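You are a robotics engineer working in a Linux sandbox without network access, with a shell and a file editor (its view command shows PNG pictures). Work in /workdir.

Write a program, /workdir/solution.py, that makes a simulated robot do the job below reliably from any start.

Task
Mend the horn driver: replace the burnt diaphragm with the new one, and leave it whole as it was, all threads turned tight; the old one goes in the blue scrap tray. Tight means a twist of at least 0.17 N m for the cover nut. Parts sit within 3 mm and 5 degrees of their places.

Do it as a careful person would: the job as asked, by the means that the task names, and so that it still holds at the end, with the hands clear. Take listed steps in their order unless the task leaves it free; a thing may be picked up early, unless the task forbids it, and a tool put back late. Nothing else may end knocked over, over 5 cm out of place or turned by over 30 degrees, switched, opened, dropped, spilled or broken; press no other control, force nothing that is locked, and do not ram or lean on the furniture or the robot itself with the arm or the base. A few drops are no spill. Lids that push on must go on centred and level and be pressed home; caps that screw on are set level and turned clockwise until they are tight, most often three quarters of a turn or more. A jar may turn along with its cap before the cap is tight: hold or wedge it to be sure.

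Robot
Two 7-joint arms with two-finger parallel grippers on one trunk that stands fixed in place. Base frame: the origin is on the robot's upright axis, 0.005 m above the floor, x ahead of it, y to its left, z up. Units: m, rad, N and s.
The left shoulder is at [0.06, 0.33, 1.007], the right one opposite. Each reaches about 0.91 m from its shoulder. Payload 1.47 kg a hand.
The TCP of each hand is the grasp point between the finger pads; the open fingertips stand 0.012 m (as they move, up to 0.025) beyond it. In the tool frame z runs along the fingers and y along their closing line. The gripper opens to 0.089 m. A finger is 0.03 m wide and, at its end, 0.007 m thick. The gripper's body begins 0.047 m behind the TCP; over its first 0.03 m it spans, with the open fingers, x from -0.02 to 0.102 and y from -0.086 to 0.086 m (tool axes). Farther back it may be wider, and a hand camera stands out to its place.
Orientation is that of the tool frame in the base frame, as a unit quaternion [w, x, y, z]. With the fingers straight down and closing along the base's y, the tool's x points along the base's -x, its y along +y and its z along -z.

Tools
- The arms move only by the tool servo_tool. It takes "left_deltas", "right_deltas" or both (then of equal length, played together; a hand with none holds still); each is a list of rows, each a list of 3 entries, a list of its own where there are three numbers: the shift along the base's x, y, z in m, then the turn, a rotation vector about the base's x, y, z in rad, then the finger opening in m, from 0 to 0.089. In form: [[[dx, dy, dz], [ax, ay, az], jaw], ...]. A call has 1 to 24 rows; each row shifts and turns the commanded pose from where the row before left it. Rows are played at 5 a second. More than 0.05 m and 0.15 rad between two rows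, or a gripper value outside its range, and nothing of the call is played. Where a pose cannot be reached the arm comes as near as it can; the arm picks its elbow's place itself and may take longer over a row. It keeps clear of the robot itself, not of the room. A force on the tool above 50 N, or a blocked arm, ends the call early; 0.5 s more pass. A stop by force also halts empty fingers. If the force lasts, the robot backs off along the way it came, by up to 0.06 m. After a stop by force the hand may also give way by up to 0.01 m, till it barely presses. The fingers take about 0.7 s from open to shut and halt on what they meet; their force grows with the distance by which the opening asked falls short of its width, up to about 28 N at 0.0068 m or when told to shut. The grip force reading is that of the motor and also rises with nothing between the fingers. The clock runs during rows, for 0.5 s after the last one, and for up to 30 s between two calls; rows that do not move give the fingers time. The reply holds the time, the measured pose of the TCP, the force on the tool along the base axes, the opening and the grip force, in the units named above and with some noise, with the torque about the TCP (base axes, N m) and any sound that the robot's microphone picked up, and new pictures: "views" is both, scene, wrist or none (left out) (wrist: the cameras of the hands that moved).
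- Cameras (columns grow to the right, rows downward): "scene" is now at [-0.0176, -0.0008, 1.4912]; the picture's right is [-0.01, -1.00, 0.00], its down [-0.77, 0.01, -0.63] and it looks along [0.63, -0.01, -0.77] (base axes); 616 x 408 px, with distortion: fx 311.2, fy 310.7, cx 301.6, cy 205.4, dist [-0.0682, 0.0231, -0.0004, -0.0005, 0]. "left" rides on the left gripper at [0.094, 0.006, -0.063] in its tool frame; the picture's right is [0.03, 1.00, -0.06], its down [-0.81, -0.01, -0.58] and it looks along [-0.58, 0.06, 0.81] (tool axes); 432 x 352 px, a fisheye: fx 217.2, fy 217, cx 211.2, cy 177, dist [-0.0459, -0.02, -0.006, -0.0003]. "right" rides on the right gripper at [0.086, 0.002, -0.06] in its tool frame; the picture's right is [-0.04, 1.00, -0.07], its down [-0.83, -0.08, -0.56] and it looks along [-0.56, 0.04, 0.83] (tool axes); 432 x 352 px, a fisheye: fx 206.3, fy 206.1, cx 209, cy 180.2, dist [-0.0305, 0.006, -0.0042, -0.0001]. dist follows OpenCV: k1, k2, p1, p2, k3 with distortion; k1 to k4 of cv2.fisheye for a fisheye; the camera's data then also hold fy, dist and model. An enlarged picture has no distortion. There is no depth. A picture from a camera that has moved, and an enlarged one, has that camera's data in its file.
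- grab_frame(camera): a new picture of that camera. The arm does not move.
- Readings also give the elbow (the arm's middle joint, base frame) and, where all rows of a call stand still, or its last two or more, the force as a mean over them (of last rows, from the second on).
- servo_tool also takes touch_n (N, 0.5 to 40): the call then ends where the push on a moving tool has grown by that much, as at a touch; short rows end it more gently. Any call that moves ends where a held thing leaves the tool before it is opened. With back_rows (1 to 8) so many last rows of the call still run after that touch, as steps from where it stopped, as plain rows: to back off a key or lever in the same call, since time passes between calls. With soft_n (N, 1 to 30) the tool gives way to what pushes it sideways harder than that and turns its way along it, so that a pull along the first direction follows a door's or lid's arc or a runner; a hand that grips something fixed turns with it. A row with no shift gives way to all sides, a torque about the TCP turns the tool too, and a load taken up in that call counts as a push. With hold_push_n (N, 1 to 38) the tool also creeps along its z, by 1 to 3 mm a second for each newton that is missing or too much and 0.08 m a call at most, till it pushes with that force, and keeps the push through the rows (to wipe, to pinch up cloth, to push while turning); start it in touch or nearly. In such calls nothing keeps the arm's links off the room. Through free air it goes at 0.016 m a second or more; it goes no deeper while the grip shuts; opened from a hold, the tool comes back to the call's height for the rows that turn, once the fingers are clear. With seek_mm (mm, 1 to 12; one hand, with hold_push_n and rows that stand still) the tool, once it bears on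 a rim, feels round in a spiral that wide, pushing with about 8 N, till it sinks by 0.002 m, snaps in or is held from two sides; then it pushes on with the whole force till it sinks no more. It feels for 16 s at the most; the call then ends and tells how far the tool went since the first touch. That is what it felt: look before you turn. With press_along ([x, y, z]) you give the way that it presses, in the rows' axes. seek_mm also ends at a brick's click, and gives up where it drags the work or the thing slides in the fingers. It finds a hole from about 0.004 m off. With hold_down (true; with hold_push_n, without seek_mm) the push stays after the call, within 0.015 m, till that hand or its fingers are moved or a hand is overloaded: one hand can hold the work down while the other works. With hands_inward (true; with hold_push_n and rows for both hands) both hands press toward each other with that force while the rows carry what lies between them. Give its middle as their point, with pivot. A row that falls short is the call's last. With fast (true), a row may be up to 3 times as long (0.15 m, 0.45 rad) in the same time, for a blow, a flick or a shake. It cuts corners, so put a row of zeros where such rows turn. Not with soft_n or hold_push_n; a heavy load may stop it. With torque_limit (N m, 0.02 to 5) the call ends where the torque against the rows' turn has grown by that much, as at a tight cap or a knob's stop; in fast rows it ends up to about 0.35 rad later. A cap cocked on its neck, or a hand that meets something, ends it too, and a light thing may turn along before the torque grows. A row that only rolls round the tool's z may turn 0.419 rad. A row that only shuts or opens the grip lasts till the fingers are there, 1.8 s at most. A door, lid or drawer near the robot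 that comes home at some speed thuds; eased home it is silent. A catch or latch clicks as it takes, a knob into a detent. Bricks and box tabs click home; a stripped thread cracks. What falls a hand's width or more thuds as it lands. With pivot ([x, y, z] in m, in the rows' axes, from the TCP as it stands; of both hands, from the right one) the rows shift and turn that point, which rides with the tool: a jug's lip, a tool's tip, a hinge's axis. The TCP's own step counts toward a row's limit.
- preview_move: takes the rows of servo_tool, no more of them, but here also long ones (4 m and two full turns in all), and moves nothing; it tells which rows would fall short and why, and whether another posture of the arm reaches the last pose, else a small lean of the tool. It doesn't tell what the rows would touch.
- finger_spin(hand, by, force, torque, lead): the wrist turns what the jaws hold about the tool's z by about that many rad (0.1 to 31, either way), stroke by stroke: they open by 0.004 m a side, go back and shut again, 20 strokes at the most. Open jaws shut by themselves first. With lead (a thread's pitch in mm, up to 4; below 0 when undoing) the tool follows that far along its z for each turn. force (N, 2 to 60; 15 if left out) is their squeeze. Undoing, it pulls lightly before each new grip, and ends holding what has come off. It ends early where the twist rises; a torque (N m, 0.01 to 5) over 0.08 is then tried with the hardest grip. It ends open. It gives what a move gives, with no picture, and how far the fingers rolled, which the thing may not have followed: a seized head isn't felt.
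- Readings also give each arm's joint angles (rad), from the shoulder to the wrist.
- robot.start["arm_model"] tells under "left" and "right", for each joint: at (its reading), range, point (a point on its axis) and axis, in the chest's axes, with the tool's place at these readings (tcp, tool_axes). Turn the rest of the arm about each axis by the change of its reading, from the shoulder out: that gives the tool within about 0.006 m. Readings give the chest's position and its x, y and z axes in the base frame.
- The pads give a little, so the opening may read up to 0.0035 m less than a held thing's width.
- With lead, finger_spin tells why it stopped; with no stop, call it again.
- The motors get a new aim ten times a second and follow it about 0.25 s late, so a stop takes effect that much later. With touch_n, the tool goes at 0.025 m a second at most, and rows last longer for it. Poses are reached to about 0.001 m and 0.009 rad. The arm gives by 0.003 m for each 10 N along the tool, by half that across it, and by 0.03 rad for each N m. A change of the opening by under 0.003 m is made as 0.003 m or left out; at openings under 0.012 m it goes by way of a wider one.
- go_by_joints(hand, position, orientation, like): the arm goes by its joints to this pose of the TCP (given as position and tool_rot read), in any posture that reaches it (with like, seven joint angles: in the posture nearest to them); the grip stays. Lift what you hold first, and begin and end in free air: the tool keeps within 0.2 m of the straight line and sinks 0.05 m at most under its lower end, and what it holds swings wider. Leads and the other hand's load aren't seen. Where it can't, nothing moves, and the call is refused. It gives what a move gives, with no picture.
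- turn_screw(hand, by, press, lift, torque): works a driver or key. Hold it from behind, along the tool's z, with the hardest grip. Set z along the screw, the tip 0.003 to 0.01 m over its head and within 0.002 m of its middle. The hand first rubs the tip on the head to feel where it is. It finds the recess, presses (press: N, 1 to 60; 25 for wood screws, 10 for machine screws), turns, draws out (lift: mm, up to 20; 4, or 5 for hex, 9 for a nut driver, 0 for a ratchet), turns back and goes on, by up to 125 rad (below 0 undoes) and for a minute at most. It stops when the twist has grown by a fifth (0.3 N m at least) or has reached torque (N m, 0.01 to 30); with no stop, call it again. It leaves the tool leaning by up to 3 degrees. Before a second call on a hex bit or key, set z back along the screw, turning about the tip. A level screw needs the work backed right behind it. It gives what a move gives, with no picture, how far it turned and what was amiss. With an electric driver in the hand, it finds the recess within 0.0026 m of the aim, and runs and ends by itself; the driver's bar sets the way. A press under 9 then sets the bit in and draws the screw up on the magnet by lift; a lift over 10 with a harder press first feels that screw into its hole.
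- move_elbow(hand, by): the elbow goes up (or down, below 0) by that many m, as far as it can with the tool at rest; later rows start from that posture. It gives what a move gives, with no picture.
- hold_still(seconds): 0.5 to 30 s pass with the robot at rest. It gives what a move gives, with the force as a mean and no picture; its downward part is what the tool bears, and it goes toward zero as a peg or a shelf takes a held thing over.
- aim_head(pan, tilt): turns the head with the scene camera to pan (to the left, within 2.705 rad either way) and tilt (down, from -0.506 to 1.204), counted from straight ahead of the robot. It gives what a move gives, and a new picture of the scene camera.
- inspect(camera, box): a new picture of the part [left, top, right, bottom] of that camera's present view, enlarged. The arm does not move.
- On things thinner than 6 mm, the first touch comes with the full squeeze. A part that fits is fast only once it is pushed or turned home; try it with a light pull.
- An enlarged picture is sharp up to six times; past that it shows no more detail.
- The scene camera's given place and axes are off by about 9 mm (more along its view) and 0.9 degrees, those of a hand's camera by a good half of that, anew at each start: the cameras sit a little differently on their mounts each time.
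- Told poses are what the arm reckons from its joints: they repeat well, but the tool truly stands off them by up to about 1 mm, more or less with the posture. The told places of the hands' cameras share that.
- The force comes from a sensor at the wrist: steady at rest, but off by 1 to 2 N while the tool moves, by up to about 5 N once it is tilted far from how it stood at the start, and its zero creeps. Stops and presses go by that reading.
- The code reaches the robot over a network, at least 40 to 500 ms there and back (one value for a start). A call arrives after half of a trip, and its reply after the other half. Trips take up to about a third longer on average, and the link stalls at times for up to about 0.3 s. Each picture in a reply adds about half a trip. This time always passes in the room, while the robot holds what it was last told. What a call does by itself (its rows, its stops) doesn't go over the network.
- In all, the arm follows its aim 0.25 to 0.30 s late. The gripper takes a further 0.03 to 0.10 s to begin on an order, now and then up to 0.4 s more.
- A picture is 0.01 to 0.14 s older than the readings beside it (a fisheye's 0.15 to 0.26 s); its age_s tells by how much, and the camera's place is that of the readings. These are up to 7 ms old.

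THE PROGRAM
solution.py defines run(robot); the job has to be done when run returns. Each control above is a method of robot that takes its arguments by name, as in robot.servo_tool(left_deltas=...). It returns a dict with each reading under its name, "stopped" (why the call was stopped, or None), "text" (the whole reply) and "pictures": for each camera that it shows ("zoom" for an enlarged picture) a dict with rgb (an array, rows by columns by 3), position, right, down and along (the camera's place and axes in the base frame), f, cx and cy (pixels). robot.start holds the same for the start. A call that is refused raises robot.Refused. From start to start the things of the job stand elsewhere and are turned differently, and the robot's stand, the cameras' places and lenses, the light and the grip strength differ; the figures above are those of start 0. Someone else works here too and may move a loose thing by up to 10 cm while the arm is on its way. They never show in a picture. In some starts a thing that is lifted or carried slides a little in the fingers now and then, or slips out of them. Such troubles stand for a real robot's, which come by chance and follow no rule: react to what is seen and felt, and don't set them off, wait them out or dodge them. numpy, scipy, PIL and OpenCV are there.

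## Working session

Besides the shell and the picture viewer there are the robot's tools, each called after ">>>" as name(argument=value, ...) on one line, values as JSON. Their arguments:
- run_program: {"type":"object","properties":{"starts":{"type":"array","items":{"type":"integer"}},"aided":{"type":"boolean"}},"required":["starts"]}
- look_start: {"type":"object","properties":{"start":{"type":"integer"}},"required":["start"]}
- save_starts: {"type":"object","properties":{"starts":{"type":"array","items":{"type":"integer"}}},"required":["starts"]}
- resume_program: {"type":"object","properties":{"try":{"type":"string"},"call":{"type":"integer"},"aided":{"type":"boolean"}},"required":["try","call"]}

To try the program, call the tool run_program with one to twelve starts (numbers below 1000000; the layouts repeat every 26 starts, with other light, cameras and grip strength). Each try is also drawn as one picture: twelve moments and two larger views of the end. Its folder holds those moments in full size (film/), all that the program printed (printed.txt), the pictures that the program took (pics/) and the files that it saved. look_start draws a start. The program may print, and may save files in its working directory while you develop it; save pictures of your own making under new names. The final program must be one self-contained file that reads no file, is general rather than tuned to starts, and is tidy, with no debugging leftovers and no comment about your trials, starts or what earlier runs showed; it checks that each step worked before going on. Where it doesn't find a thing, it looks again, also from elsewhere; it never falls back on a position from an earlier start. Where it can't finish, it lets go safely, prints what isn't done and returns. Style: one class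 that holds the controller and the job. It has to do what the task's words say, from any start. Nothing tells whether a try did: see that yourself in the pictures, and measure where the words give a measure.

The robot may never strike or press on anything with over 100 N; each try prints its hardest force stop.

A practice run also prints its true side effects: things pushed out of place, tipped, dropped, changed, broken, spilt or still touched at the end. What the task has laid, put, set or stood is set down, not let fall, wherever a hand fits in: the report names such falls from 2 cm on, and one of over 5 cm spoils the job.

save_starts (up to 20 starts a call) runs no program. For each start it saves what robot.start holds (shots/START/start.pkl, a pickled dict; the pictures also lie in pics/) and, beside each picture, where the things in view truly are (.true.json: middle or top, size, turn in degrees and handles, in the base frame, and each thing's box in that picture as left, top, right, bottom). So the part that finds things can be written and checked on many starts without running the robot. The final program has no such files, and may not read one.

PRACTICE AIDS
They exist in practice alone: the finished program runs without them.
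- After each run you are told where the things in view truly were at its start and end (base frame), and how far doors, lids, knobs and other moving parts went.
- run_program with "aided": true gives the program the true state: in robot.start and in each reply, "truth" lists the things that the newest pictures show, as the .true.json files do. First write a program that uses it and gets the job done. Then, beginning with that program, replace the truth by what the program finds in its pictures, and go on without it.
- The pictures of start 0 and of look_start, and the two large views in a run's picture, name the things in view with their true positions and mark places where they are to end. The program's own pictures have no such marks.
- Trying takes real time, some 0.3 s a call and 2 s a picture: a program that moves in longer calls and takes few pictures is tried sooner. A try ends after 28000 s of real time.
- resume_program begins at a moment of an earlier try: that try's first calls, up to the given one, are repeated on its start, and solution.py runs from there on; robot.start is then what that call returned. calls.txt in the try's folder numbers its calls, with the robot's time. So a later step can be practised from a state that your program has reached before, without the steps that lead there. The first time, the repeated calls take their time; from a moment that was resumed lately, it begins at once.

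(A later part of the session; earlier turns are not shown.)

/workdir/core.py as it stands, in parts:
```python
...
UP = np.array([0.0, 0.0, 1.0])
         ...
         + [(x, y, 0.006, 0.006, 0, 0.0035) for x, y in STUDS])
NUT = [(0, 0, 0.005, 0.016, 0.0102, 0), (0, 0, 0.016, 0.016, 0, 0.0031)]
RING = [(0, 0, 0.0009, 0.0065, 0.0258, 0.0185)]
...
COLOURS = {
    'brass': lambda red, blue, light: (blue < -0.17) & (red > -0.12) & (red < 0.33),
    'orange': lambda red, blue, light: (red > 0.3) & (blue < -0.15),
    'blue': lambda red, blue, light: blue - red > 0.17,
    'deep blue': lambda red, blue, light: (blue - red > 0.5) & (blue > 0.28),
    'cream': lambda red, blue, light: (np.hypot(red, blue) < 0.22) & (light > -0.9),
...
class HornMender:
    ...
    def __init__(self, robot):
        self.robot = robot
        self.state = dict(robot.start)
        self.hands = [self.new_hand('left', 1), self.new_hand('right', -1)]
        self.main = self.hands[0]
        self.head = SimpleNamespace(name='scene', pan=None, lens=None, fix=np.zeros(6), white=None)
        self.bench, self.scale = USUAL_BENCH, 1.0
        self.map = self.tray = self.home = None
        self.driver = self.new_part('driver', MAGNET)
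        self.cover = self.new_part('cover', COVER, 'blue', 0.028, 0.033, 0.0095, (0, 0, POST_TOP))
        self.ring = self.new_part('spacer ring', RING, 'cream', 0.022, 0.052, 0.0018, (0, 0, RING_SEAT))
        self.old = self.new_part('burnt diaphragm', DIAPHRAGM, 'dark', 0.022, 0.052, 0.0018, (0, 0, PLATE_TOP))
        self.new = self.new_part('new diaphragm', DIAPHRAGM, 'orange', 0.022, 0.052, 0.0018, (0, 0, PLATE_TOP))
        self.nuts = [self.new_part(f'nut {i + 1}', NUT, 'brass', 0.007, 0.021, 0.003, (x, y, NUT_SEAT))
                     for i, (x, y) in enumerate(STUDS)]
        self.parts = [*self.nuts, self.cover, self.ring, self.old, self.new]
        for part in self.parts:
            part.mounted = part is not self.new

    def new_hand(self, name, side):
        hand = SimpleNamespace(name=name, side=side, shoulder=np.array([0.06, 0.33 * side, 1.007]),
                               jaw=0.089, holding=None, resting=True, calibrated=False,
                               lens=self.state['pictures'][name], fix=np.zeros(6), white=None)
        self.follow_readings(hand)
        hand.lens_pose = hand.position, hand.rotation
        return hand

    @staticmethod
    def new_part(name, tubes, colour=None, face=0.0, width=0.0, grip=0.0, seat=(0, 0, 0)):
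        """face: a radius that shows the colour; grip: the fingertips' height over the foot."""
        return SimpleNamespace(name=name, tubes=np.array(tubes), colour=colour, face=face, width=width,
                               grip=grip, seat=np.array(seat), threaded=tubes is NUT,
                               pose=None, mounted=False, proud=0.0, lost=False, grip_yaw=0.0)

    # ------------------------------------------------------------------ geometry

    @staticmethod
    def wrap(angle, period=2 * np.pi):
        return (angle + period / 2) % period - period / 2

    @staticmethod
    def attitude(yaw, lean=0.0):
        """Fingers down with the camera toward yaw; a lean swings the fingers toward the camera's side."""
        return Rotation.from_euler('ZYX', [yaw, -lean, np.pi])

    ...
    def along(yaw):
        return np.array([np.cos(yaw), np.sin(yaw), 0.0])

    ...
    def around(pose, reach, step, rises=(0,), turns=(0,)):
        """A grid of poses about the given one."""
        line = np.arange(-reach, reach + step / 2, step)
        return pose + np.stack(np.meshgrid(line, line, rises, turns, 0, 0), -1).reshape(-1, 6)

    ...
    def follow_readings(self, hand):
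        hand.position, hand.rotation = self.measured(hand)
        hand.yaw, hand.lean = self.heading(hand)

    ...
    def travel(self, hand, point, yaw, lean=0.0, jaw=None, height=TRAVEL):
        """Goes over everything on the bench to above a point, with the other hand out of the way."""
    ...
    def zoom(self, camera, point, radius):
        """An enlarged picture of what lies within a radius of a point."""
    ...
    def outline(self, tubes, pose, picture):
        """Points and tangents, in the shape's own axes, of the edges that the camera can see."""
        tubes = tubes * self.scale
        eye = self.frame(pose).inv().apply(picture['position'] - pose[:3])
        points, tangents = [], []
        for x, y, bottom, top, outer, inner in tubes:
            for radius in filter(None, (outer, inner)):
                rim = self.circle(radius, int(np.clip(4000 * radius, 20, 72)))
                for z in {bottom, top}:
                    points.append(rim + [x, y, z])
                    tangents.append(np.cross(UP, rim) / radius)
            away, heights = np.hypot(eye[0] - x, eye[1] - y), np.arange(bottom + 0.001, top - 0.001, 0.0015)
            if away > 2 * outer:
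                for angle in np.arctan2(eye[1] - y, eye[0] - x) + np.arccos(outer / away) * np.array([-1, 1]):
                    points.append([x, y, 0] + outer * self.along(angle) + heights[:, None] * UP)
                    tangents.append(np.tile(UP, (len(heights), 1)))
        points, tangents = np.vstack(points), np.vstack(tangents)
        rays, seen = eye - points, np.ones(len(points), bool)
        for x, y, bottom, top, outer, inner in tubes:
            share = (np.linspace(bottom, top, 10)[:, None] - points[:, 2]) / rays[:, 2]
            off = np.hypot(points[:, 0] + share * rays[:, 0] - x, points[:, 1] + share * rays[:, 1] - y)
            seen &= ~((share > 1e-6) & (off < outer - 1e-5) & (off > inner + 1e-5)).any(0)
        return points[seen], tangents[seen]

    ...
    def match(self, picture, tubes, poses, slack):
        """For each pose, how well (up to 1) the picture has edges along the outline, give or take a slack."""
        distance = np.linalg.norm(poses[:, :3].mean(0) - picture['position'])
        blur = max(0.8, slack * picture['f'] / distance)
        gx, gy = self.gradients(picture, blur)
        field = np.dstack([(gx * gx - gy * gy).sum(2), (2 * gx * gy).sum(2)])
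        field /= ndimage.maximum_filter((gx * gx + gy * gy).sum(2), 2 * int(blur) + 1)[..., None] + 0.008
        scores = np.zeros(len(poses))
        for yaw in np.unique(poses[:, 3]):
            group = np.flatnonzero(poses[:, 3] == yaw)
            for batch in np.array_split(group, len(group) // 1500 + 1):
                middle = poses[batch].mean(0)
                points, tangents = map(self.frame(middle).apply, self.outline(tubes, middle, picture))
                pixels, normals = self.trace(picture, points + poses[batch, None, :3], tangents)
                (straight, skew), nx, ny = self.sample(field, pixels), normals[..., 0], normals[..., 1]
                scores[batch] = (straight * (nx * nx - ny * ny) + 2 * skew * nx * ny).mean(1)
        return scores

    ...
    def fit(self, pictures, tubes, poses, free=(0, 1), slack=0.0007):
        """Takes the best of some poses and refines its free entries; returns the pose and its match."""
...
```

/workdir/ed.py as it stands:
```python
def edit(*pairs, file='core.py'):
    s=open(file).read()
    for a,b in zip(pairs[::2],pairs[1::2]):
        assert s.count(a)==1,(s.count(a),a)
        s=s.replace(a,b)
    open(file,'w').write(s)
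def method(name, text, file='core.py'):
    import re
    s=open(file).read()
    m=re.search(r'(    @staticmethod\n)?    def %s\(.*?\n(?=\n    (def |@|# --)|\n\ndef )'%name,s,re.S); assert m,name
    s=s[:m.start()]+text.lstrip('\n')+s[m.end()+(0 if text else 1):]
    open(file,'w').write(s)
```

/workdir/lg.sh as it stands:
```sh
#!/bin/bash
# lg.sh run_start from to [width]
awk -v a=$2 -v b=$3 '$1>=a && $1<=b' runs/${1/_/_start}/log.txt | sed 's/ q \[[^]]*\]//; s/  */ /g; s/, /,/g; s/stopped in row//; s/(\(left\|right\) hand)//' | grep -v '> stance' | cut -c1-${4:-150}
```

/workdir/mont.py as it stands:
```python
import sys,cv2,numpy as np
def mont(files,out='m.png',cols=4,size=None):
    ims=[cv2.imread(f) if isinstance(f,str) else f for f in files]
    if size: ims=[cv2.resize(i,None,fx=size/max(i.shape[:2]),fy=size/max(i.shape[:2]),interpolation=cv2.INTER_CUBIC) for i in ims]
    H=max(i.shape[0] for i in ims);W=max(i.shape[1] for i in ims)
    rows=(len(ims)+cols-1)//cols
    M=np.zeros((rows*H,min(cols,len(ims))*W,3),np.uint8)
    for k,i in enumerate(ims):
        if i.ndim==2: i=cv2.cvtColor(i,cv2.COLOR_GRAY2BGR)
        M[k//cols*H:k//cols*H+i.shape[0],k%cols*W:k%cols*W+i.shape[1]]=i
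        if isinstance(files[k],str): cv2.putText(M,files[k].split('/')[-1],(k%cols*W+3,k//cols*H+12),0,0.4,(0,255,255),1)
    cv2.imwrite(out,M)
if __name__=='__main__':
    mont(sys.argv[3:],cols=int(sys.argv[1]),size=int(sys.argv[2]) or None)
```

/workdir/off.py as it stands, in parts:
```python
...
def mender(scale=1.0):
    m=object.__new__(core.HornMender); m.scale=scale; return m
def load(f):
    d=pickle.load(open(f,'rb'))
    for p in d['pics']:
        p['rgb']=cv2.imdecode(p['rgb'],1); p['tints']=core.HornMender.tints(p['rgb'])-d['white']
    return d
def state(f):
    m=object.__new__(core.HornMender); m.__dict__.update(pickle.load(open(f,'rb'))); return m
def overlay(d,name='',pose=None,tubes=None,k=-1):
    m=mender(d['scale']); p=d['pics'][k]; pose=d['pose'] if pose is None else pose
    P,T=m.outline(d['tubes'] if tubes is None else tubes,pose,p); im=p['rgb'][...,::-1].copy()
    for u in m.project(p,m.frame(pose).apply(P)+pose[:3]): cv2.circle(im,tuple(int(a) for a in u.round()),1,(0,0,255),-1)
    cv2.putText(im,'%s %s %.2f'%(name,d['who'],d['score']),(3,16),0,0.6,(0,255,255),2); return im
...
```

```bash
cd /workdir && grep -h -c "" /dev/null; grep -H "slipped out\|askew" runs/01[3-7]_start*/log.txt runs/013_start*/printed.txt 2>/dev/null | grep SETBACK | cut -c1-150; ./lg.sh 017_5 196 212 150 | grep -v "stance\|< touch" | sed 's/ M \[[^]]*\]//'; ./lg.sh 017_5 268 300 150 | grep -v "stance\|< touch" | sed 's/ M \[[^]]*\]//';  ./lg.sh 017_10 275 290 150 | grep -v "stance\|< touch\|\. l" | sed 's/ M \[[^]]*\]//'; python3 - <<'EOF'
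import json,glob
print({(t['name'],t['tilt']) for f in glob.glob('/workdir/shots/*/pics/*.true.json') for t in json.load(open(f))['things'] if t.get('tilt')})
EOF
```

```text
0
runs/013_start1/log.txt: 235  611.6   SETBACK put_down RuntimeError('the nut 3 slipped out of the fingers')
runs/013_start4/log.txt: 113  318.3   SETBACK put_down RuntimeError('the nut 3 slipped out of the fingers')
runs/016_start4/log.txt: 327  758.8    SETBACK touch_down RuntimeError('the burnt diaphragm slipped out of the fingers')
runs/017_start1/log.txt: 369  908.2   SETBACK lower_onto_seat RuntimeError('the nut 2 slipped out of the fingers')
runs/017_start1/log.txt: 409  994.9   SETBACK pick RuntimeError('the nut 2 slipped out of the fingers')
runs/017_start1/log.txt: 435 1046.7   SETBACK make_safe RuntimeError('the nut 2 slipped out of the fingers')
runs/017_start1/log.txt: 463 1100.8   SETBACK make_safe RuntimeError('the nut 2 slipped out of the fingers')
runs/017_start5/log.txt: 277  661.2   SETBACK lower_onto_seat RuntimeError('the new diaphragm hangs askew in the fingers')
runs/013_start1/printed.txt: 235  611.6   SETBACK put_down RuntimeError('the nut 3 slipped out of the fingers')
runs/013_start4/printed.txt: 113  318.3   SETBACK put_down RuntimeError('the nut 3 slipped out of the fingers')
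 196 485.9 fit#47 calibrate burnt diaphragm (0,1,2) [ 0.5088 -0.2012 0.7543 0.2336 0. 0. ] score 0.58 err [-3.2 7.8 -5.7] tilt 0
 197 491.0 . r 18 {} [0.5104,-0.2091,0.8945] F [0.2,-0.8,0.3] w 0.0888 0.0 
 198 491.0 fit#48 calibrate burnt diaphragm (0,1,2) [ 0.5069 -0.2153 0.7534 0.2336 0. 0. ] score 0.61 err [-5.1 -6.3 -6.6] tilt 0
 199 496.2 . r 18 {} [0.5123,-0.2087,0.8943] F [-0.5,-0.8,0.1] w 0.0888 0.0 
 200 496.2 fit#49 calibrate burnt diaphragm (0,1,2) [ 0.5206 -0.2111 0.7534 0.2336 0. 0. ] score 0.58 err [ 8.6 -2.1 -6.6] tilt 0
 201 498.8 . r 5 {} [0.5121,-0.2089,0.9794] F [-0.5,-1.0,0.0] w 0.0888 0.0 
 202 498.8 fit#50 calibrate burnt diaphragm (0,1,2) [ 0.522 -0.2113 0.7543 0.2336 0. 0. ] score 0.56 err [10. -2.3 -5.7] tilt 0
 202 498.8 < calibrate (array([[ 0.5124,-0.2086,0.7676]]),array([-0.0852,0.5045,-0.8592]))
 202 498.8 > pick right burnt diaphragm
 203 503.8 . r 17 {} [0.5121,-0.2092,0.8987] F [-0.5,-0.9,0.1] w 0.0641 0.1 
 204 509.1 . r 5 {'touch_n': 6} [0.5117,-0.2091,0.7999] F [-0.6,-0.9,0.5] w 0.0641 0.0 
 205 509.1 fit#51 sight burnt diaphragm (0,1) [ 0.5155 -0.2072 0.7593 0.2336 0. 0. ] score 0.29 err [ 3.5 1.8 -0.7] tilt 0
 205 509.1 SETBACK pick RuntimeError('the burnt diaphragm is not where it was')
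 205 509.1 > make_safe
 206 511.1 . r 2 {} [0.5118,-0.209,0.8001] F [-0.6,-0.8,0.5] w 0.0728 0.1 
 207 512.8 . r 4 {} [0.5118,-0.2091,0.83] F [-0.5,-0.8,-0.2] w 0.0728 0.0 
 207 512.8 > search burnt diaphragm
 208 514.0 . r 2 {} [0.5112,-0.209,0.8992] F [-0.5,-0.6,-0.2] w 0.0728 0.0 
 209 515.9 . r 4 {} [0.581,-0.1899,1.0066] F [-0.4,-0.8,0.3] w 0.0728 0.0 
 212 524.7 . l 6 {} [0.4885,-0.1822,0.9992] F [0.3,0.1,-0.2] w 0.0885 0.0 
 268 646.5 . l 5 {'touch_n': 6} [0.744,0.2941,0.8026] F [0.2,0.2,0.3] w 0.0636 0.1 
 269 646.5 fit#60 sight new diaphragm (0,1) [ 0.7508 0.2906 0.7593 -2.618 0. 0. ] score 0.68 err [-0.2 -1.4 -0.7] tilt 0
 270 648.5 . l 3 {} [0.745,0.2945,0.8028] F [0.1,0.3,0.0] w 0.0636 0.1 
 271 651.0 . l 8 {'touch_n': 6} [0.7448,0.2943,0.7864] F [0.2,0.3,0.1] w 0.0636 0.1 
 272 652.6 . l 3 {} [0.7447,0.2943,0.7863] F [0.0,0.3,0.0] w 0.0512 28.1 
 273 654.5 . l 1 {'touch_n': 14} [0.7446,0.2944,0.8117] F [0.2,0.4,-0.4] w 0.0512 27.8 
 273 654.5 > lower_onto_seat left new diaphragm 0.003 0.0016
 274 656.0 . l 3 {} [0.7442,0.2942,0.899] F [0.2,0.1,-0.4] w 0.0512 27.8 
 275 658.8 . l 10 {} [0.6444,0.0324,0.8993] F [0.2,0.3,-0.1] w 0.0512 28.5 
 276 661.2 . l 3 {'touch_n': 5} [0.6444,0.0323,0.8717] F [0.5,0.3,0.0] w 0.0512 27.4 
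 276 661.2 > sight_held left
 277 661.2 fit#61 sight_held new diaphragm (0,1,2,4,5) [ 0.643 0.0318 0.8442 -1.8622 -0.0332 0.1227] score 0.39 err [-107. -260.2 -28.8] tilt 0
 277 661.2 < sight_held True
 277 661.2 SETBACK lower_onto_seat RuntimeError('the new diaphragm hangs askew in the fingers')
 277 661.2 > make_safe
 278 662.8 . l 1 {} [0.6437,0.0329,0.8907] F [0.6,-0.1,-0.4] w 0.0512 27.7 
 278 662.8 > put_down left
 278 662.8 > free_place new diaphragm 
 278 662.8 < free_place [0.75 0.29 0.7593]
 279 663.8 . l 1 {} [0.6441,0.0326,0.8991] F [0.5,0.2,-0.1] w 0.0512 27.9 
 280 669.4 . l 23 {} [0.7479,0.2889,0.899] F [0.3,-0.2,0.0] w 0.0512 27.2 
 281 674.3 . l 3 {'touch_n': 4.0} [0.7486,0.2895,0.7979] F [0.5,-0.1,0.0] w 0.0512 27.8 
 281 674.3 > touch_down left 0.7868
 282 677.0 . l 20 {'touch_n': 3.0} [0.7488,0.2896,0.7923] F [0.3,0.0,0.1] w 0.0512 28.0  10 : the force on the tool changed by as 
 282 677.0 > sight_held left
 283 677.0 fit#62 sight_held new diaphragm (0,1,2,4,5) [ 0.7492 0.2901 0.7633 -4.4802 0.0938 -0.0882] score 0.48 err [ 1.2 -0.9 4.3] tilt 12
 283 677.0 < sight_held True
 284 679.1 . l 2 {} [0.7485,0.2888,0.7933] F [0.5,0.4,-0.3] w 0.0599 0.0 
 285 680.8 . l 4 {} [0.749,0.2892,0.8237] F [0.3,0.4,-0.2] w 0.0599 0.1 
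 286 680.8 fit#63 sight new diaphragm (0,1) [ 0.7496 0.2904 0.7593 -4.4802 0. 0. ] score 0.69 err [-0.4 -1.6 -0.7] tilt 0
 286 680.8 > check_driver left
 287 683.3 . l 2 {} [0.7488,0.29,0.8999] F [0.1,0.2,0.0] w 0.0599 0.0 
 288 686.0 . l 9 {} [0.6652,0.0531,0.9198] F [0.1,0.1,-0.1] w 0.0888 0.0 
 289 686.0 fit#64 check_driver magnet (0,1,3) [0.6438 0.0323 0.7593 0.2354 0. 0. ] score 0.76 err [-0.2 -0.7 -0.7] tilt 0
 289 686.0 > pick left new diaphragm
 290 690.1 . l 9 {} [0.7389,0.2936,0.9001] F [0.1,0.5,0.2] w 0.0641 0.0 
 291 695.3 . l 5 {'touch_n': 6} [0.7516,0.2922,0.8022] F [0.3,0.5,0.2] w 0.0641 0.1 
 292 695.3 fit#65 sight new diaphragm (0,1) [ 0.7496 0.29 0.7593 -4.4802 0. 0. ] score 0.67 err [-0.4 -2. -0.7] tilt 0
 293 697.3 . l 3 {} [0.7517,0.2923,0.8024] F [0.2,0.3,0.3] w 0.0641 0.0 
 294 698.9 . l 3 {} [0.7514,0.2909,0.8012] F [0.2,0.5,0.1] w 0.0641 0.0 
 295 700.3 . l 3 {} [0.7501,0.2921,0.8016] F [-0.1,0.5,0.2] w 0.0641 0.0 
 296 701.8 . l 3 {} [0.7513,0.2911,0.8013] F [-0.1,0.2,0.1] w 0.0641 0.0 
 297 704.2 . l 8 {'touch_n': 6} [0.7516,0.2915,0.7848] F [0.3,0.1,0.1] w 0.0641 0.0 
 298 706.1 . l 3 {} [0.7516,0.2915,0.785] F [0.2,0.1,0.2] w 0.0504 27.6 
 299 708.1 . l 1 {'touch_n': 14} [0.7516,0.2914,0.8097] F [0.2,0.3,-0.4] w 0.0504 27.8 
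 299 708.1 > lower_onto_seat left new diaphragm 0.003 0.0016
 300 710.5 . l 3 {} [0.7396,0.2918,0.8989] F [0.3,0.4,-0.2] w 0.0504 28.0 
 275 592.4 fit#61 check_driver magnet (0,1,3) [0.6471 0.0562 0.7538 0.0662 0. 0. ] score 0.82 err [ 0.1 -0.8 -0.2] tilt 0
 275 592.4 > pick left spacer ring
 278 600.2 fit#62 sight spacer ring (0,1) [ 0.6393 -0.0766 0.7538 0.5885 0. 0. ] score 0.10 err [-52.7 9.4 0.8] tilt 0
 278 600.2 SETBACK pick RuntimeError('the spacer ring is not where it was')
 278 600.2 > make_safe
 280 603.8 > search spacer ring
 283 608.1 fit#63 search spacer ring (0,1,2) [ 0.6918 -0.0867 0.7534 0.5885 0. 0. ] score 0.99 err [-0.2 -0.7 0.4] tilt 0
 283 608.1 > examine left spacer ring [ 0.6918 -0.0867 0.7534 0.5885 0. 0. ]
 287 614.4 fit#64 examine spacer ring (0,1,2,4,5) [ 0.6914 -0.086 0.7537 0.5885 -0.0062 0.0019] score 0.96 err [-0.6 -0. 0.7] tilt 0
 287 614.4 < examine [ 0.6914 -0.086 0.7537 0.5885 -0.0062 0.0019]
 287 614.4 > pick left spacer ring
 290 623.9 fit#65 sight spacer ring (0,1) [ 0.691 -0.0859 0.7537 0.5885 -0.0062 0.0019] score 0.69 err [-1. 0.1 0.7] tilt 0
{('blue memory stick', 90)}
```

```bash
cd /workdir && python3 off.py 3 430 017_5:51,60,61 017_1:72,74,77
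```

```text
(no output)
```

View /workdir/m.png

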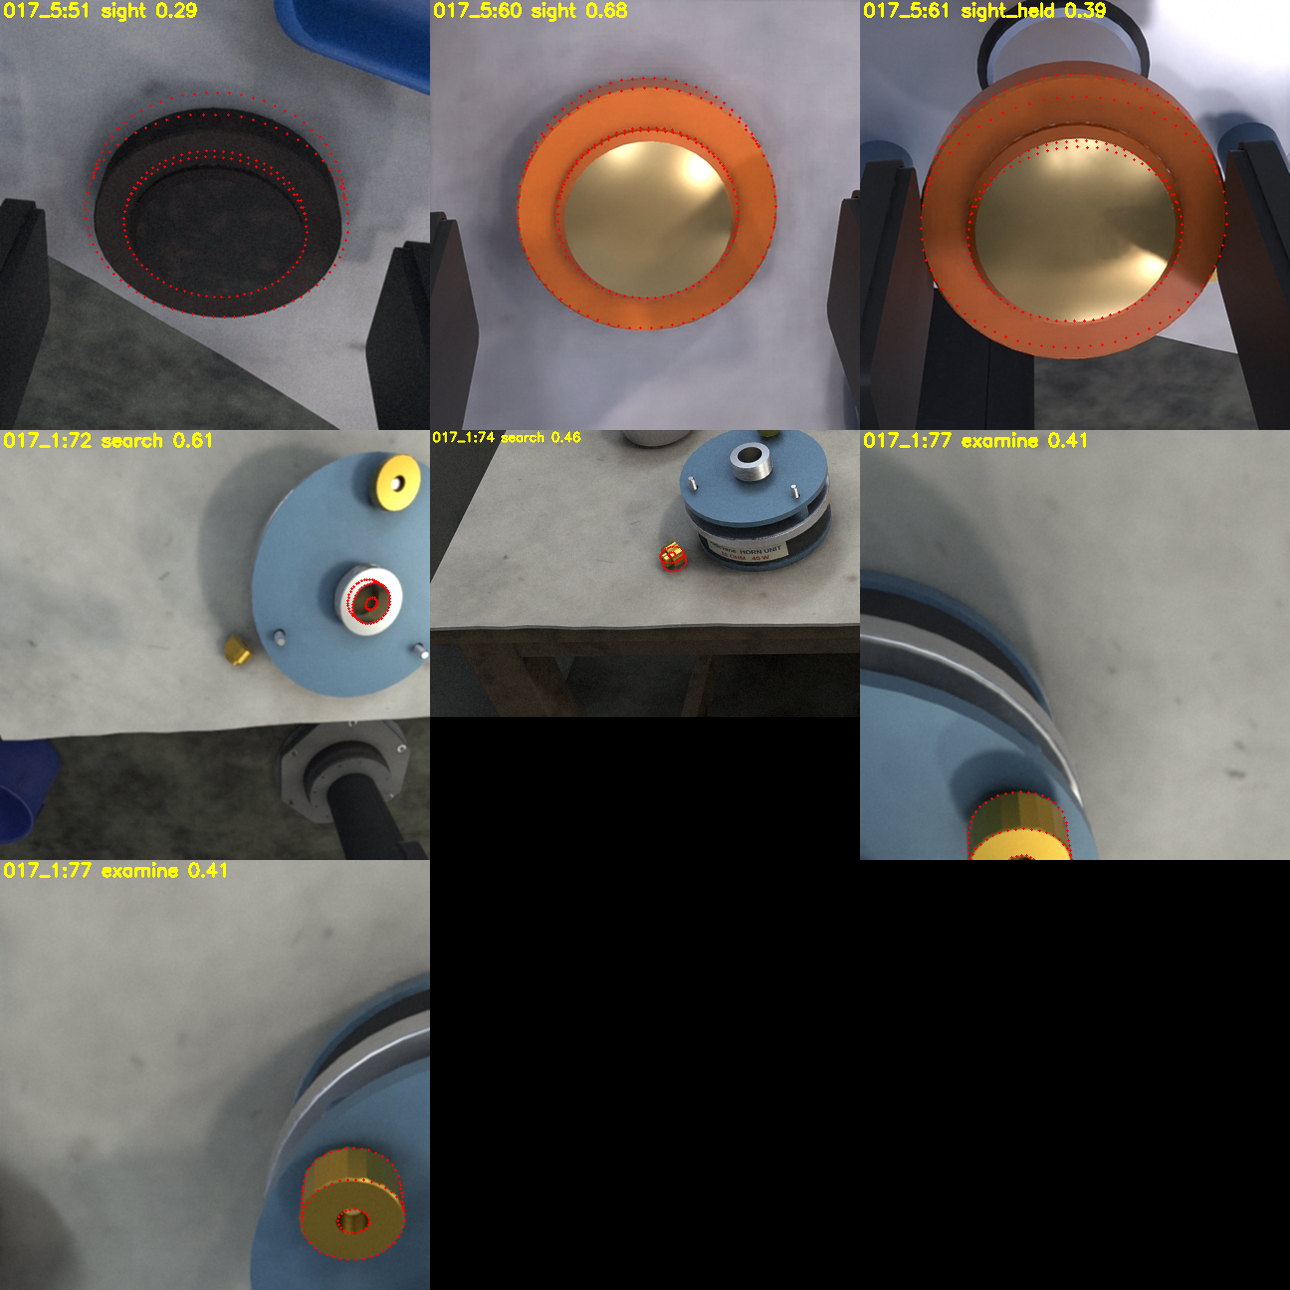

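```bash
cd /workdir && cat > exp2.py <<'EOF'

import pickle
def run(robot):
    s = object.__new__(HornMender); s.__dict__.update(pickle.load(open('/workdir/runs/017_start1/s0358.pkl', 'rb'))); s.robot = robot
    s.state.update(robot.start); h = s.main; s.follow_readings(h); h.lean = 0.0; h.jaw = 0.01
    P = np.array([0.647, 0.411, 0.7522]); pics = []
    for yaw, height in ((2.5, 0.15), (1.4, 0.15), (2.0, 0.11), (-2.4, 0.11)):
        s.travel(h, P + 0.02 * s.along(yaw), yaw, jaw=0.089, height=height)
        p = s.zoom(h, P, 0.03); pics.append({k: v for k, v in p.items() if k != 'raw'})
    print([t for t in s.state['truth'] if t['name'] == 'cover nut'])
    pickle.dump(pics, open('side.pkl', 'wb'))
EOF
cat core.py exp2.py > solution.py; sed -n 369,373p runs/017_start1/calls.txt | cut -c1-100
cat > t.py <<'EOF'
from off import *
for f,uv in (('017_start2/f006',(112,222)),('017_start6/f006',(103,222)),('017_start8/f005',(110,216)),('017_start8/f010',(188,282)),('017_start8/f010',(78,205))):
    d=load('runs/%s.pkl'%f); p=d['pics'][0]; k=p['rgb'].shape[0]/330; print(p['rgb'][int(uv[1]*k),int((uv[0]-10)*k):int((uv[0]+10)*k):6].tolist(), p['tints'][int(uv[1]*k),int((uv[0]-8)*k)])
EOF
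python3 t.py
```

```text
369 908.2 s servo_tool
370 909.8 s servo_tool
371 911.7 s servo_tool
372 916.3 s servo_tool
373 916.8 s inspect
[[255, 255, 255], [192, 180, 161], [141, 126, 110], [247, 240, 227], [255, 255, 250]] [-0.0743  0.0198  0.2103]
[[242, 240, 217], [244, 240, 219], [79, 54, 12], [113, 103, 72], [245, 242, 205]] [-0.0316 -0.0782  0.1018]
[[255, 255, 255], [237, 231, 222], [92, 64, 37], [150, 133, 117], [255, 254, 255]] [0.0022 0.0167 0.0153]
[[255, 255, 230], [255, 255, 249], [109, 69, 23], [124, 104, 93], [255, 255, 255]] [-0.0001 -0.0593  0.016 ]
[[255, 254, 169], [255, 255, 180], [255, 255, 185], [255, 255, 194], [253, 252, 197]] [ 0.0033 -0.3554  0.0155]
```

>>> resume_program(try="017_start1", call=371, aided=true)

```text
start 1: the program ran to its end; ended at 933 s after 10 calls; force stops 0; side effects: none; picture: runs/021_start1/film.png
truly, at the start (base frame, m): horn driver magnet middle [0.718, 0.341, 0.791], turned -91.0 degrees; new diaphragm middle [0.756, 0.23, 0.76], turned 172.0 degrees; throat cover middle [0.717, 0.341, 0.825], turned -91.0 degrees; cover nut middle [0.77, 0.341, 0.827], turned -91.0 degrees; cover nut middle [0.692, 0.387, 0.827], turned -91.0 degrees; cover nut middle [0.691, 0.297, 0.827], turned 77.0 degrees; blue scrap tray top [0.78, 0.077, 0.757], turned -84.0 degrees
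truly, at the end (base frame, m): horn driver magnet middle [0.703, 0.342, 0.791], turned -91.0 degrees; new diaphragm middle [0.704, 0.342, 0.804], turned -125.0 degrees; throat cover middle [0.704, 0.342, 0.825], turned -91.0 degrees; cover nut middle [0.755, 0.341, 0.827], turned 85.0 degrees; cover nut middle [0.647, 0.411, 0.762], turned 53.0 degrees; cover nut middle [0.681, 0.07, 0.761], turned 163.0 degrees; burnt diaphragm middle [0.78, 0.075, 0.764], turned -85.0 degrees; blue scrap tray top [0.78, 0.077, 0.757], turned -84.0 degrees; steel dish middle [0.83, 0.487, 0.772], turned -56.0 degrees; blue memory stick middle [0.874, 0.284, 0.756], turned -13.0 degrees; supply power switch middle [0.948, 0.447, 0.815], turned to -11.0 degrees (shut -11.0, open 11.0); insulating tape middle [0.871, 0.204, 0.762], turned -124.0 degrees; supply volts knob middle [0.955, 0.381, 0.812], turned to -135.0 degrees (shut -135.0, open 135.0); red fan lead middle [0.961, 0.325, 0.756]; black fan lead middle [0.977, 0.325, 0.757]; blue scrap tray middle [0.78, 0.077, 0.764], turned -84.0 degrees
truly, parts that move: supply volts knob turns from -135 (shut) to 135 (open) degrees: -135 at the start, -135 to -135 on the way, -135 at the end; supply power switch turns from -11 (shut) to 11 (open) degrees: -11 at the start, -11 to -11 on the way, -11 at the end
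[{'name': 'cover nut', 'centre': [0.755, 0.341, 0.827], 'size': [0.021, 0.021, 0.016], 'yaw': 85.0, 'tilt': 0, 'foot_top_z': [0.819, 0.835]}, {'name': 'cover nut', 'centre': [0.647, 0.411, 0.762], 'size': [0.021, 0.021, 0.016], 'yaw': 53.0, 'tilt': 90, 'foot_top_z': [0.748, 0.776]}, {'name': 'cover nut', 'centre': [0.681, 0.07, 0.761], 'size': [0.021, 0.021, 0.016], 'yaw': 163.0, 'tilt': 0, 'foot_top_z': [0.753, 0.769]}]
```

```bash
cd /workdir && cp core.py core_bak17.py && cat > p7.py <<'EOF'
from ed import *
edit("NUT = [(0, 0, 0.005, 0.016, 0.0102, 0), (0, 0, 0.016, 0.016, 0, 0.0031)]",
"""NUT = [(0, 0, 0.005, 0.016, 0.0102, 0), (0, 0, 0, 0.005, 0.006, 0), (0, 0, 0, 0.016, 0, 0.0031)]""",
"""    'brass': lambda red, blue, light: (blue < -0.17) & (red > -0.12) & (red < 0.33),
    'orange': lambda red, blue, light: (red > 0.3) & (blue < -0.15),
    'blue': lambda red, blue, light: blue - red > 0.17,
""","""    'brass or glare': lambda red, blue, light: (blue < -0.17) & (red > -0.12) & (red < 0.4) | (light > -0.03),
    'orange': lambda red, blue, light: (red > 0.25) & (blue < -0.12),
    'blue': lambda red, blue, light: blue - red > 0.1,
""", "NUT, 'brass',", "NUT, 'brass or glare',")
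method('frame', '''
    @staticmethod
    def frame(pose):
        return Rotation.from_rotvec(pose[..., [4, 5, 5]] * [1, 1, 0]) * Rotation.from_rotvec(pose[..., 3:4] * UP)

    @staticmethod
    def pose_of(position, rotation):
        yaw = 2 * np.arctan2(*rotation.as_quat()[2:])
        return np.r_[position, yaw, (rotation * Rotation.from_rotvec(-yaw * UP)).as_rotvec()[:2]]
''')
edit('''        for x, y, bottom, top, outer, inner in tubes:
            share = (np.linspace(bottom, top, 10)[:, None] - points[:, 2]) / rays[:, 2]
            off = np.hypot(points[:, 0] + share * rays[:, 0] - x, points[:, 1] + share * rays[:, 1] - y)
            seen &= ~((share > 1e-6) & (off < outer - 1e-5) & (off > inner + 1e-5)).any(0)
''','''        beyond = 3 * tubes[0, 4] / np.linalg.norm(eye)
        for x, y, bottom, top, outer, inner in tubes:
            share = np.linspace(*np.clip(([[bottom], [top]] - points[:, 2]) / rays[:, 2], 0, beyond), 10)
            off = np.hypot(points[:, 0] + share * rays[:, 0] - x, points[:, 1] + share * rays[:, 1] - y)
            seen &= ~((share > 1e-6) & (off < outer - 1e-5) & (off > inner + 1e-5)).any(0)
''',
'''            if away > 2 * outer:''','''            if away > 2 * outer > 0:''',
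'''        for yaw in np.unique(poses[:, 3]):
            group = np.flatnonzero(poses[:, 3] == yaw)
''','''        for angles in np.unique(poses[:, 3:], axis=0):
            group = np.flatnonzero((poses[:, 3:] == angles).all(1))
''')
EOF
python3 p7.py; cat > t.py <<'EOF'
from off import *
from scipy.optimize import minimize
pics=pickle.load(open('runs/021_start1/side.pkl','rb')); m=state('runs/017_start1/s0358.pkl'); print(m.scale,m.bench)
tubes=np.array(core.NUT); P=[]
for az in np.arange(16)*np.pi/8:
    t=np.pi/2*np.array([-np.sin(az),np.cos(az)]); c=np.array([0.647,0.411,0.7625])-0.0105*m.along(az)
    P.append(m.around(np.r_[c,0,t],0.008,0.002))
pose,sc=m.fit(pics[:3],tubes,np.vstack(P),(0,1,2,4,5),0.0014); print(pose,sc)
for r in (0.005,0.0055,0.006,0.0065,0.007,0.0075):
    out=[]
    for h in (0.004,0.0045,0.005,0.0055):
        T=tubes.copy(); T[1,4]=r; T[1,3]=T[0,2]=h
        q,_=m.fit(pics[:3],T,pose[None],(0,1,2,4,5)); out.append(np.mean([m.match(p,T,q[None],0.0003)[0] for p in pics[:3]]))
    print(r,np.array(out))
mont([overlay(dict(scale=m.scale,pics=pics,pose=pose,tubes=tubes,who='',score=m.match(pics[k],tubes,pose[None],0.0003)[0]),k=k) for k in range(4)],cols=4,size=330)
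EOF
python3 t.py
```

```text
1.0134785156857742 0.7521570218698465
[0.6407 0.4163 0.7628 0.     0.9581 1.2731] 0.37779283888551535
0.005 [0.3842 0.4443 0.4307 0.3945]
0.0055 [0.3842 0.4585 0.4454 0.3836]
0.006 [0.447  0.4884 0.4617 0.4199]
0.0065 [0.4768 0.4964 0.4507 0.4462]
0.007 [0.3891 0.4602 0.4243 0.3959]
0.0075 [0.351  0.3993 0.3708 0.3437]
```

View /workdir/m.png

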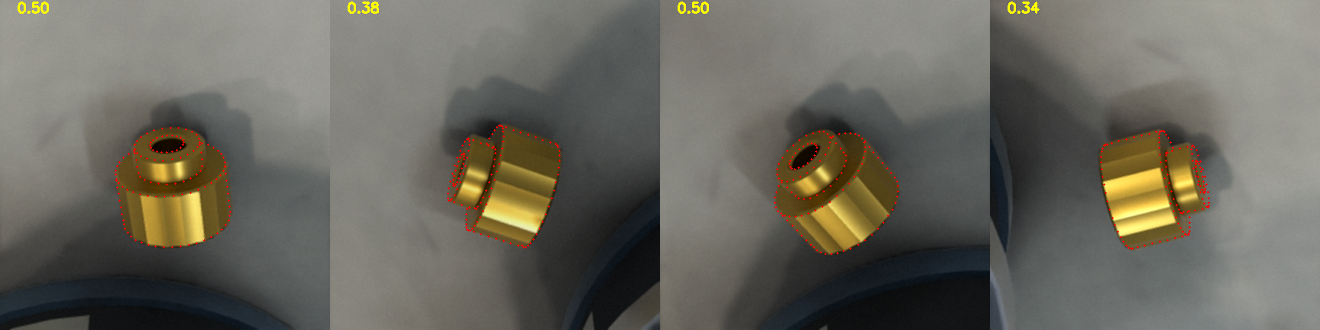

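```bash
cd /workdir && python3 - <<'EOF'
from ed import *
edit("NUT = [(0, 0, 0.005, 0.016, 0.0102, 0), (0, 0, 0, 0.005, 0.006, 0), (0, 0, 0, 0.016, 0, 0.0031)]","NUT = [(0, 0, 0.0047, 0.016, 0.0102, 0), (0, 0, 0, 0.0047, 0.0063, 0), (0, 0, 0, 0.016, 0, 0.0031)]")
EOF
cat > fb3.py <<'EOF'
from off import *
from multiprocessing import Pool
import re
S=(0.0003,0.0005,0.0007)
def one(f):
    d=load(f)
    if d['who'] in ('calibrate','from_head'): return []
    m=mender(d['scale']); tubes=np.array(core.NUT) if d['part'].startswith('nut') else d['tubes']
    sc=lambda pose:[min(m.match(p,tubes,pose[None],s)[0] for p in d['pics']) for s in S]
    out=[(d['part'][:3],d['who'],'ok',sc(d['pose']),f)]
    rng=np.random.default_rng(hash(f)%1000); r=tubes[0,4]
    g=d['pose']+np.r_[m.along(rng.uniform(0,6.3))*max(0.5*r,0.014),0,0,0]
    q,_=m.fit(d['pics'],tubes,m.around(g,0.004,0.002),d['free'])
    if np.linalg.norm(q[:2]-d['pose'][:2])>0.004: out.append((d['part'][:3],d['who'],'bad',sc(q),f))
    return out
if __name__=='__main__':
    R=sum(Pool(2).map(one,sorted(f for k in (4,5,7,9,10) for f in glob.glob('runs/017_start%d/f*.pkl'%k))),[])
    np.set_printoptions(precision=2)
    for key in sorted({r[:2] for r in R}):
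        ok=np.array([r[3] for r in R if r[:2]==key and r[2]=='ok']); bad=np.array([r[3] for r in R if r[:2]==key and r[2]=='bad']).reshape(-1,3)
        print(*key,len(ok),'min',ok.min(0),'med',np.median(ok,0),'| bad med',np.median(bad,0),'max',bad.max(0) if len(bad) else '')
EOF
time python3 fb3.py 2>&1 | grep -v Warn
```

```text
bur check_scrapped 5 min [0.7  0.48 0.44] med [0.81 0.57 0.57] | bad med [0.35 0.29 0.3 ] max [0.47 0.35 0.4 ]
bur examine 1 min [0.74 0.51 0.49] med [0.74 0.51 0.49] | bad med [0.28 0.24 0.25] max [0.28 0.24 0.25]
bur search 1 min [0.75 0.75 0.75] med [0.75 0.75 0.75] | bad med [0.43 0.43 0.43] max [0.43 0.43 0.43]
bur sight 17 min [0.29 0.38 0.39] med [0.53 0.57 0.56] | bad med [0.17 0.19 0.21] max [0.25 0.28 0.31]
cov check_seated 10 min [0.68 0.58 0.58] med [0.71 0.61 0.61] | bad med [0.06 0.05 0.06] max [0.09 0.07 0.08]
cov sight 29 min [0.64 0.53 0.55] med [0.76 0.64 0.67] | bad med [0.06 0.05 0.05] max [0.1  0.09 0.11]
cov sight_held 15 min [0.62 0.51 0.52] med [0.81 0.66 0.67] | bad med [0.1  0.08 0.08] max [0.15 0.16 0.12]
mag check_driver 86 min [0.71 0.71 0.52] med [0.8  0.81 0.6 ] | bad med [0.04 0.04 0.03] max [0.11 0.11 0.1 ]
new check_seated 6 min [0.42 0.45 0.5 ] med [0.75 0.77 0.72] | bad med [0.2  0.24 0.27] max [0.31 0.32 0.35]
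new examine 1 min [0.91 0.63 0.56] med [0.91 0.63 0.56] | bad med [0.29 0.23 0.25] max [0.29 0.23 0.25]
new search 1 min [0.94 0.94 0.95] med [0.94 0.94 0.95] | bad med [0.56 0.56 0.57] max [0.56 0.56 0.57]
new sight 14 min [0.53 0.55 0.54] med [0.68 0.7  0.67] | bad med [0.22 0.26 0.28] max [0.28 0.32 0.34]
new sight_held 13 min [0.39 0.41 0.45] med [0.59 0.63 0.62] | bad med [0.22 0.25 0.27] max [0.26 0.3  0.36]
nut fasten 15 min [0.67 0.74 0.77] med [0.74 0.79 0.81] | bad med [0.11 0.1  0.09] max [0.21 0.23 0.25]
nut sight 45 min [0.62 0.71 0.72] med [0.7  0.8  0.81] | bad med [0.09 0.09 0.09] max [0.29 0.33 0.35]
nut sight_held 29 min [0.63 0.66 0.65] med [0.72 0.75 0.72] | bad med [0.2  0.19 0.17] max [0.31 0.32 0.36]
spa check_seated 5 min [0.66 0.72 0.73] med [0.73 0.76 0.76] | bad med [0.21 0.22 0.22] max [0.23 0.24 0.25]
spa examine 1 min [0.96 0.75 0.76] med [0.96 0.75 0.76] | bad med [0.49 0.36 0.34] max [0.49 0.36 0.34]
spa search 1 min [0.99 0.99 0.99] med [0.99 0.99 0.99] | bad med [0.66 0.66 0.66] max [0.66 0.66 0.66]
spa sight 18 min [0.1  0.12 0.13] med [0.67 0.72 0.73] | bad med [0.2  0.23 0.25] max [0.36 0.42 0.44]
spa sight_held 9 min [0.57 0.62 0.61] med [0.65 0.67 0.67] | bad med [0.16 0.2  0.21] max [0.25 0.27 0.3 ]
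real	0m44.232s
user	1m9.675s
sys	0m9.531s
```

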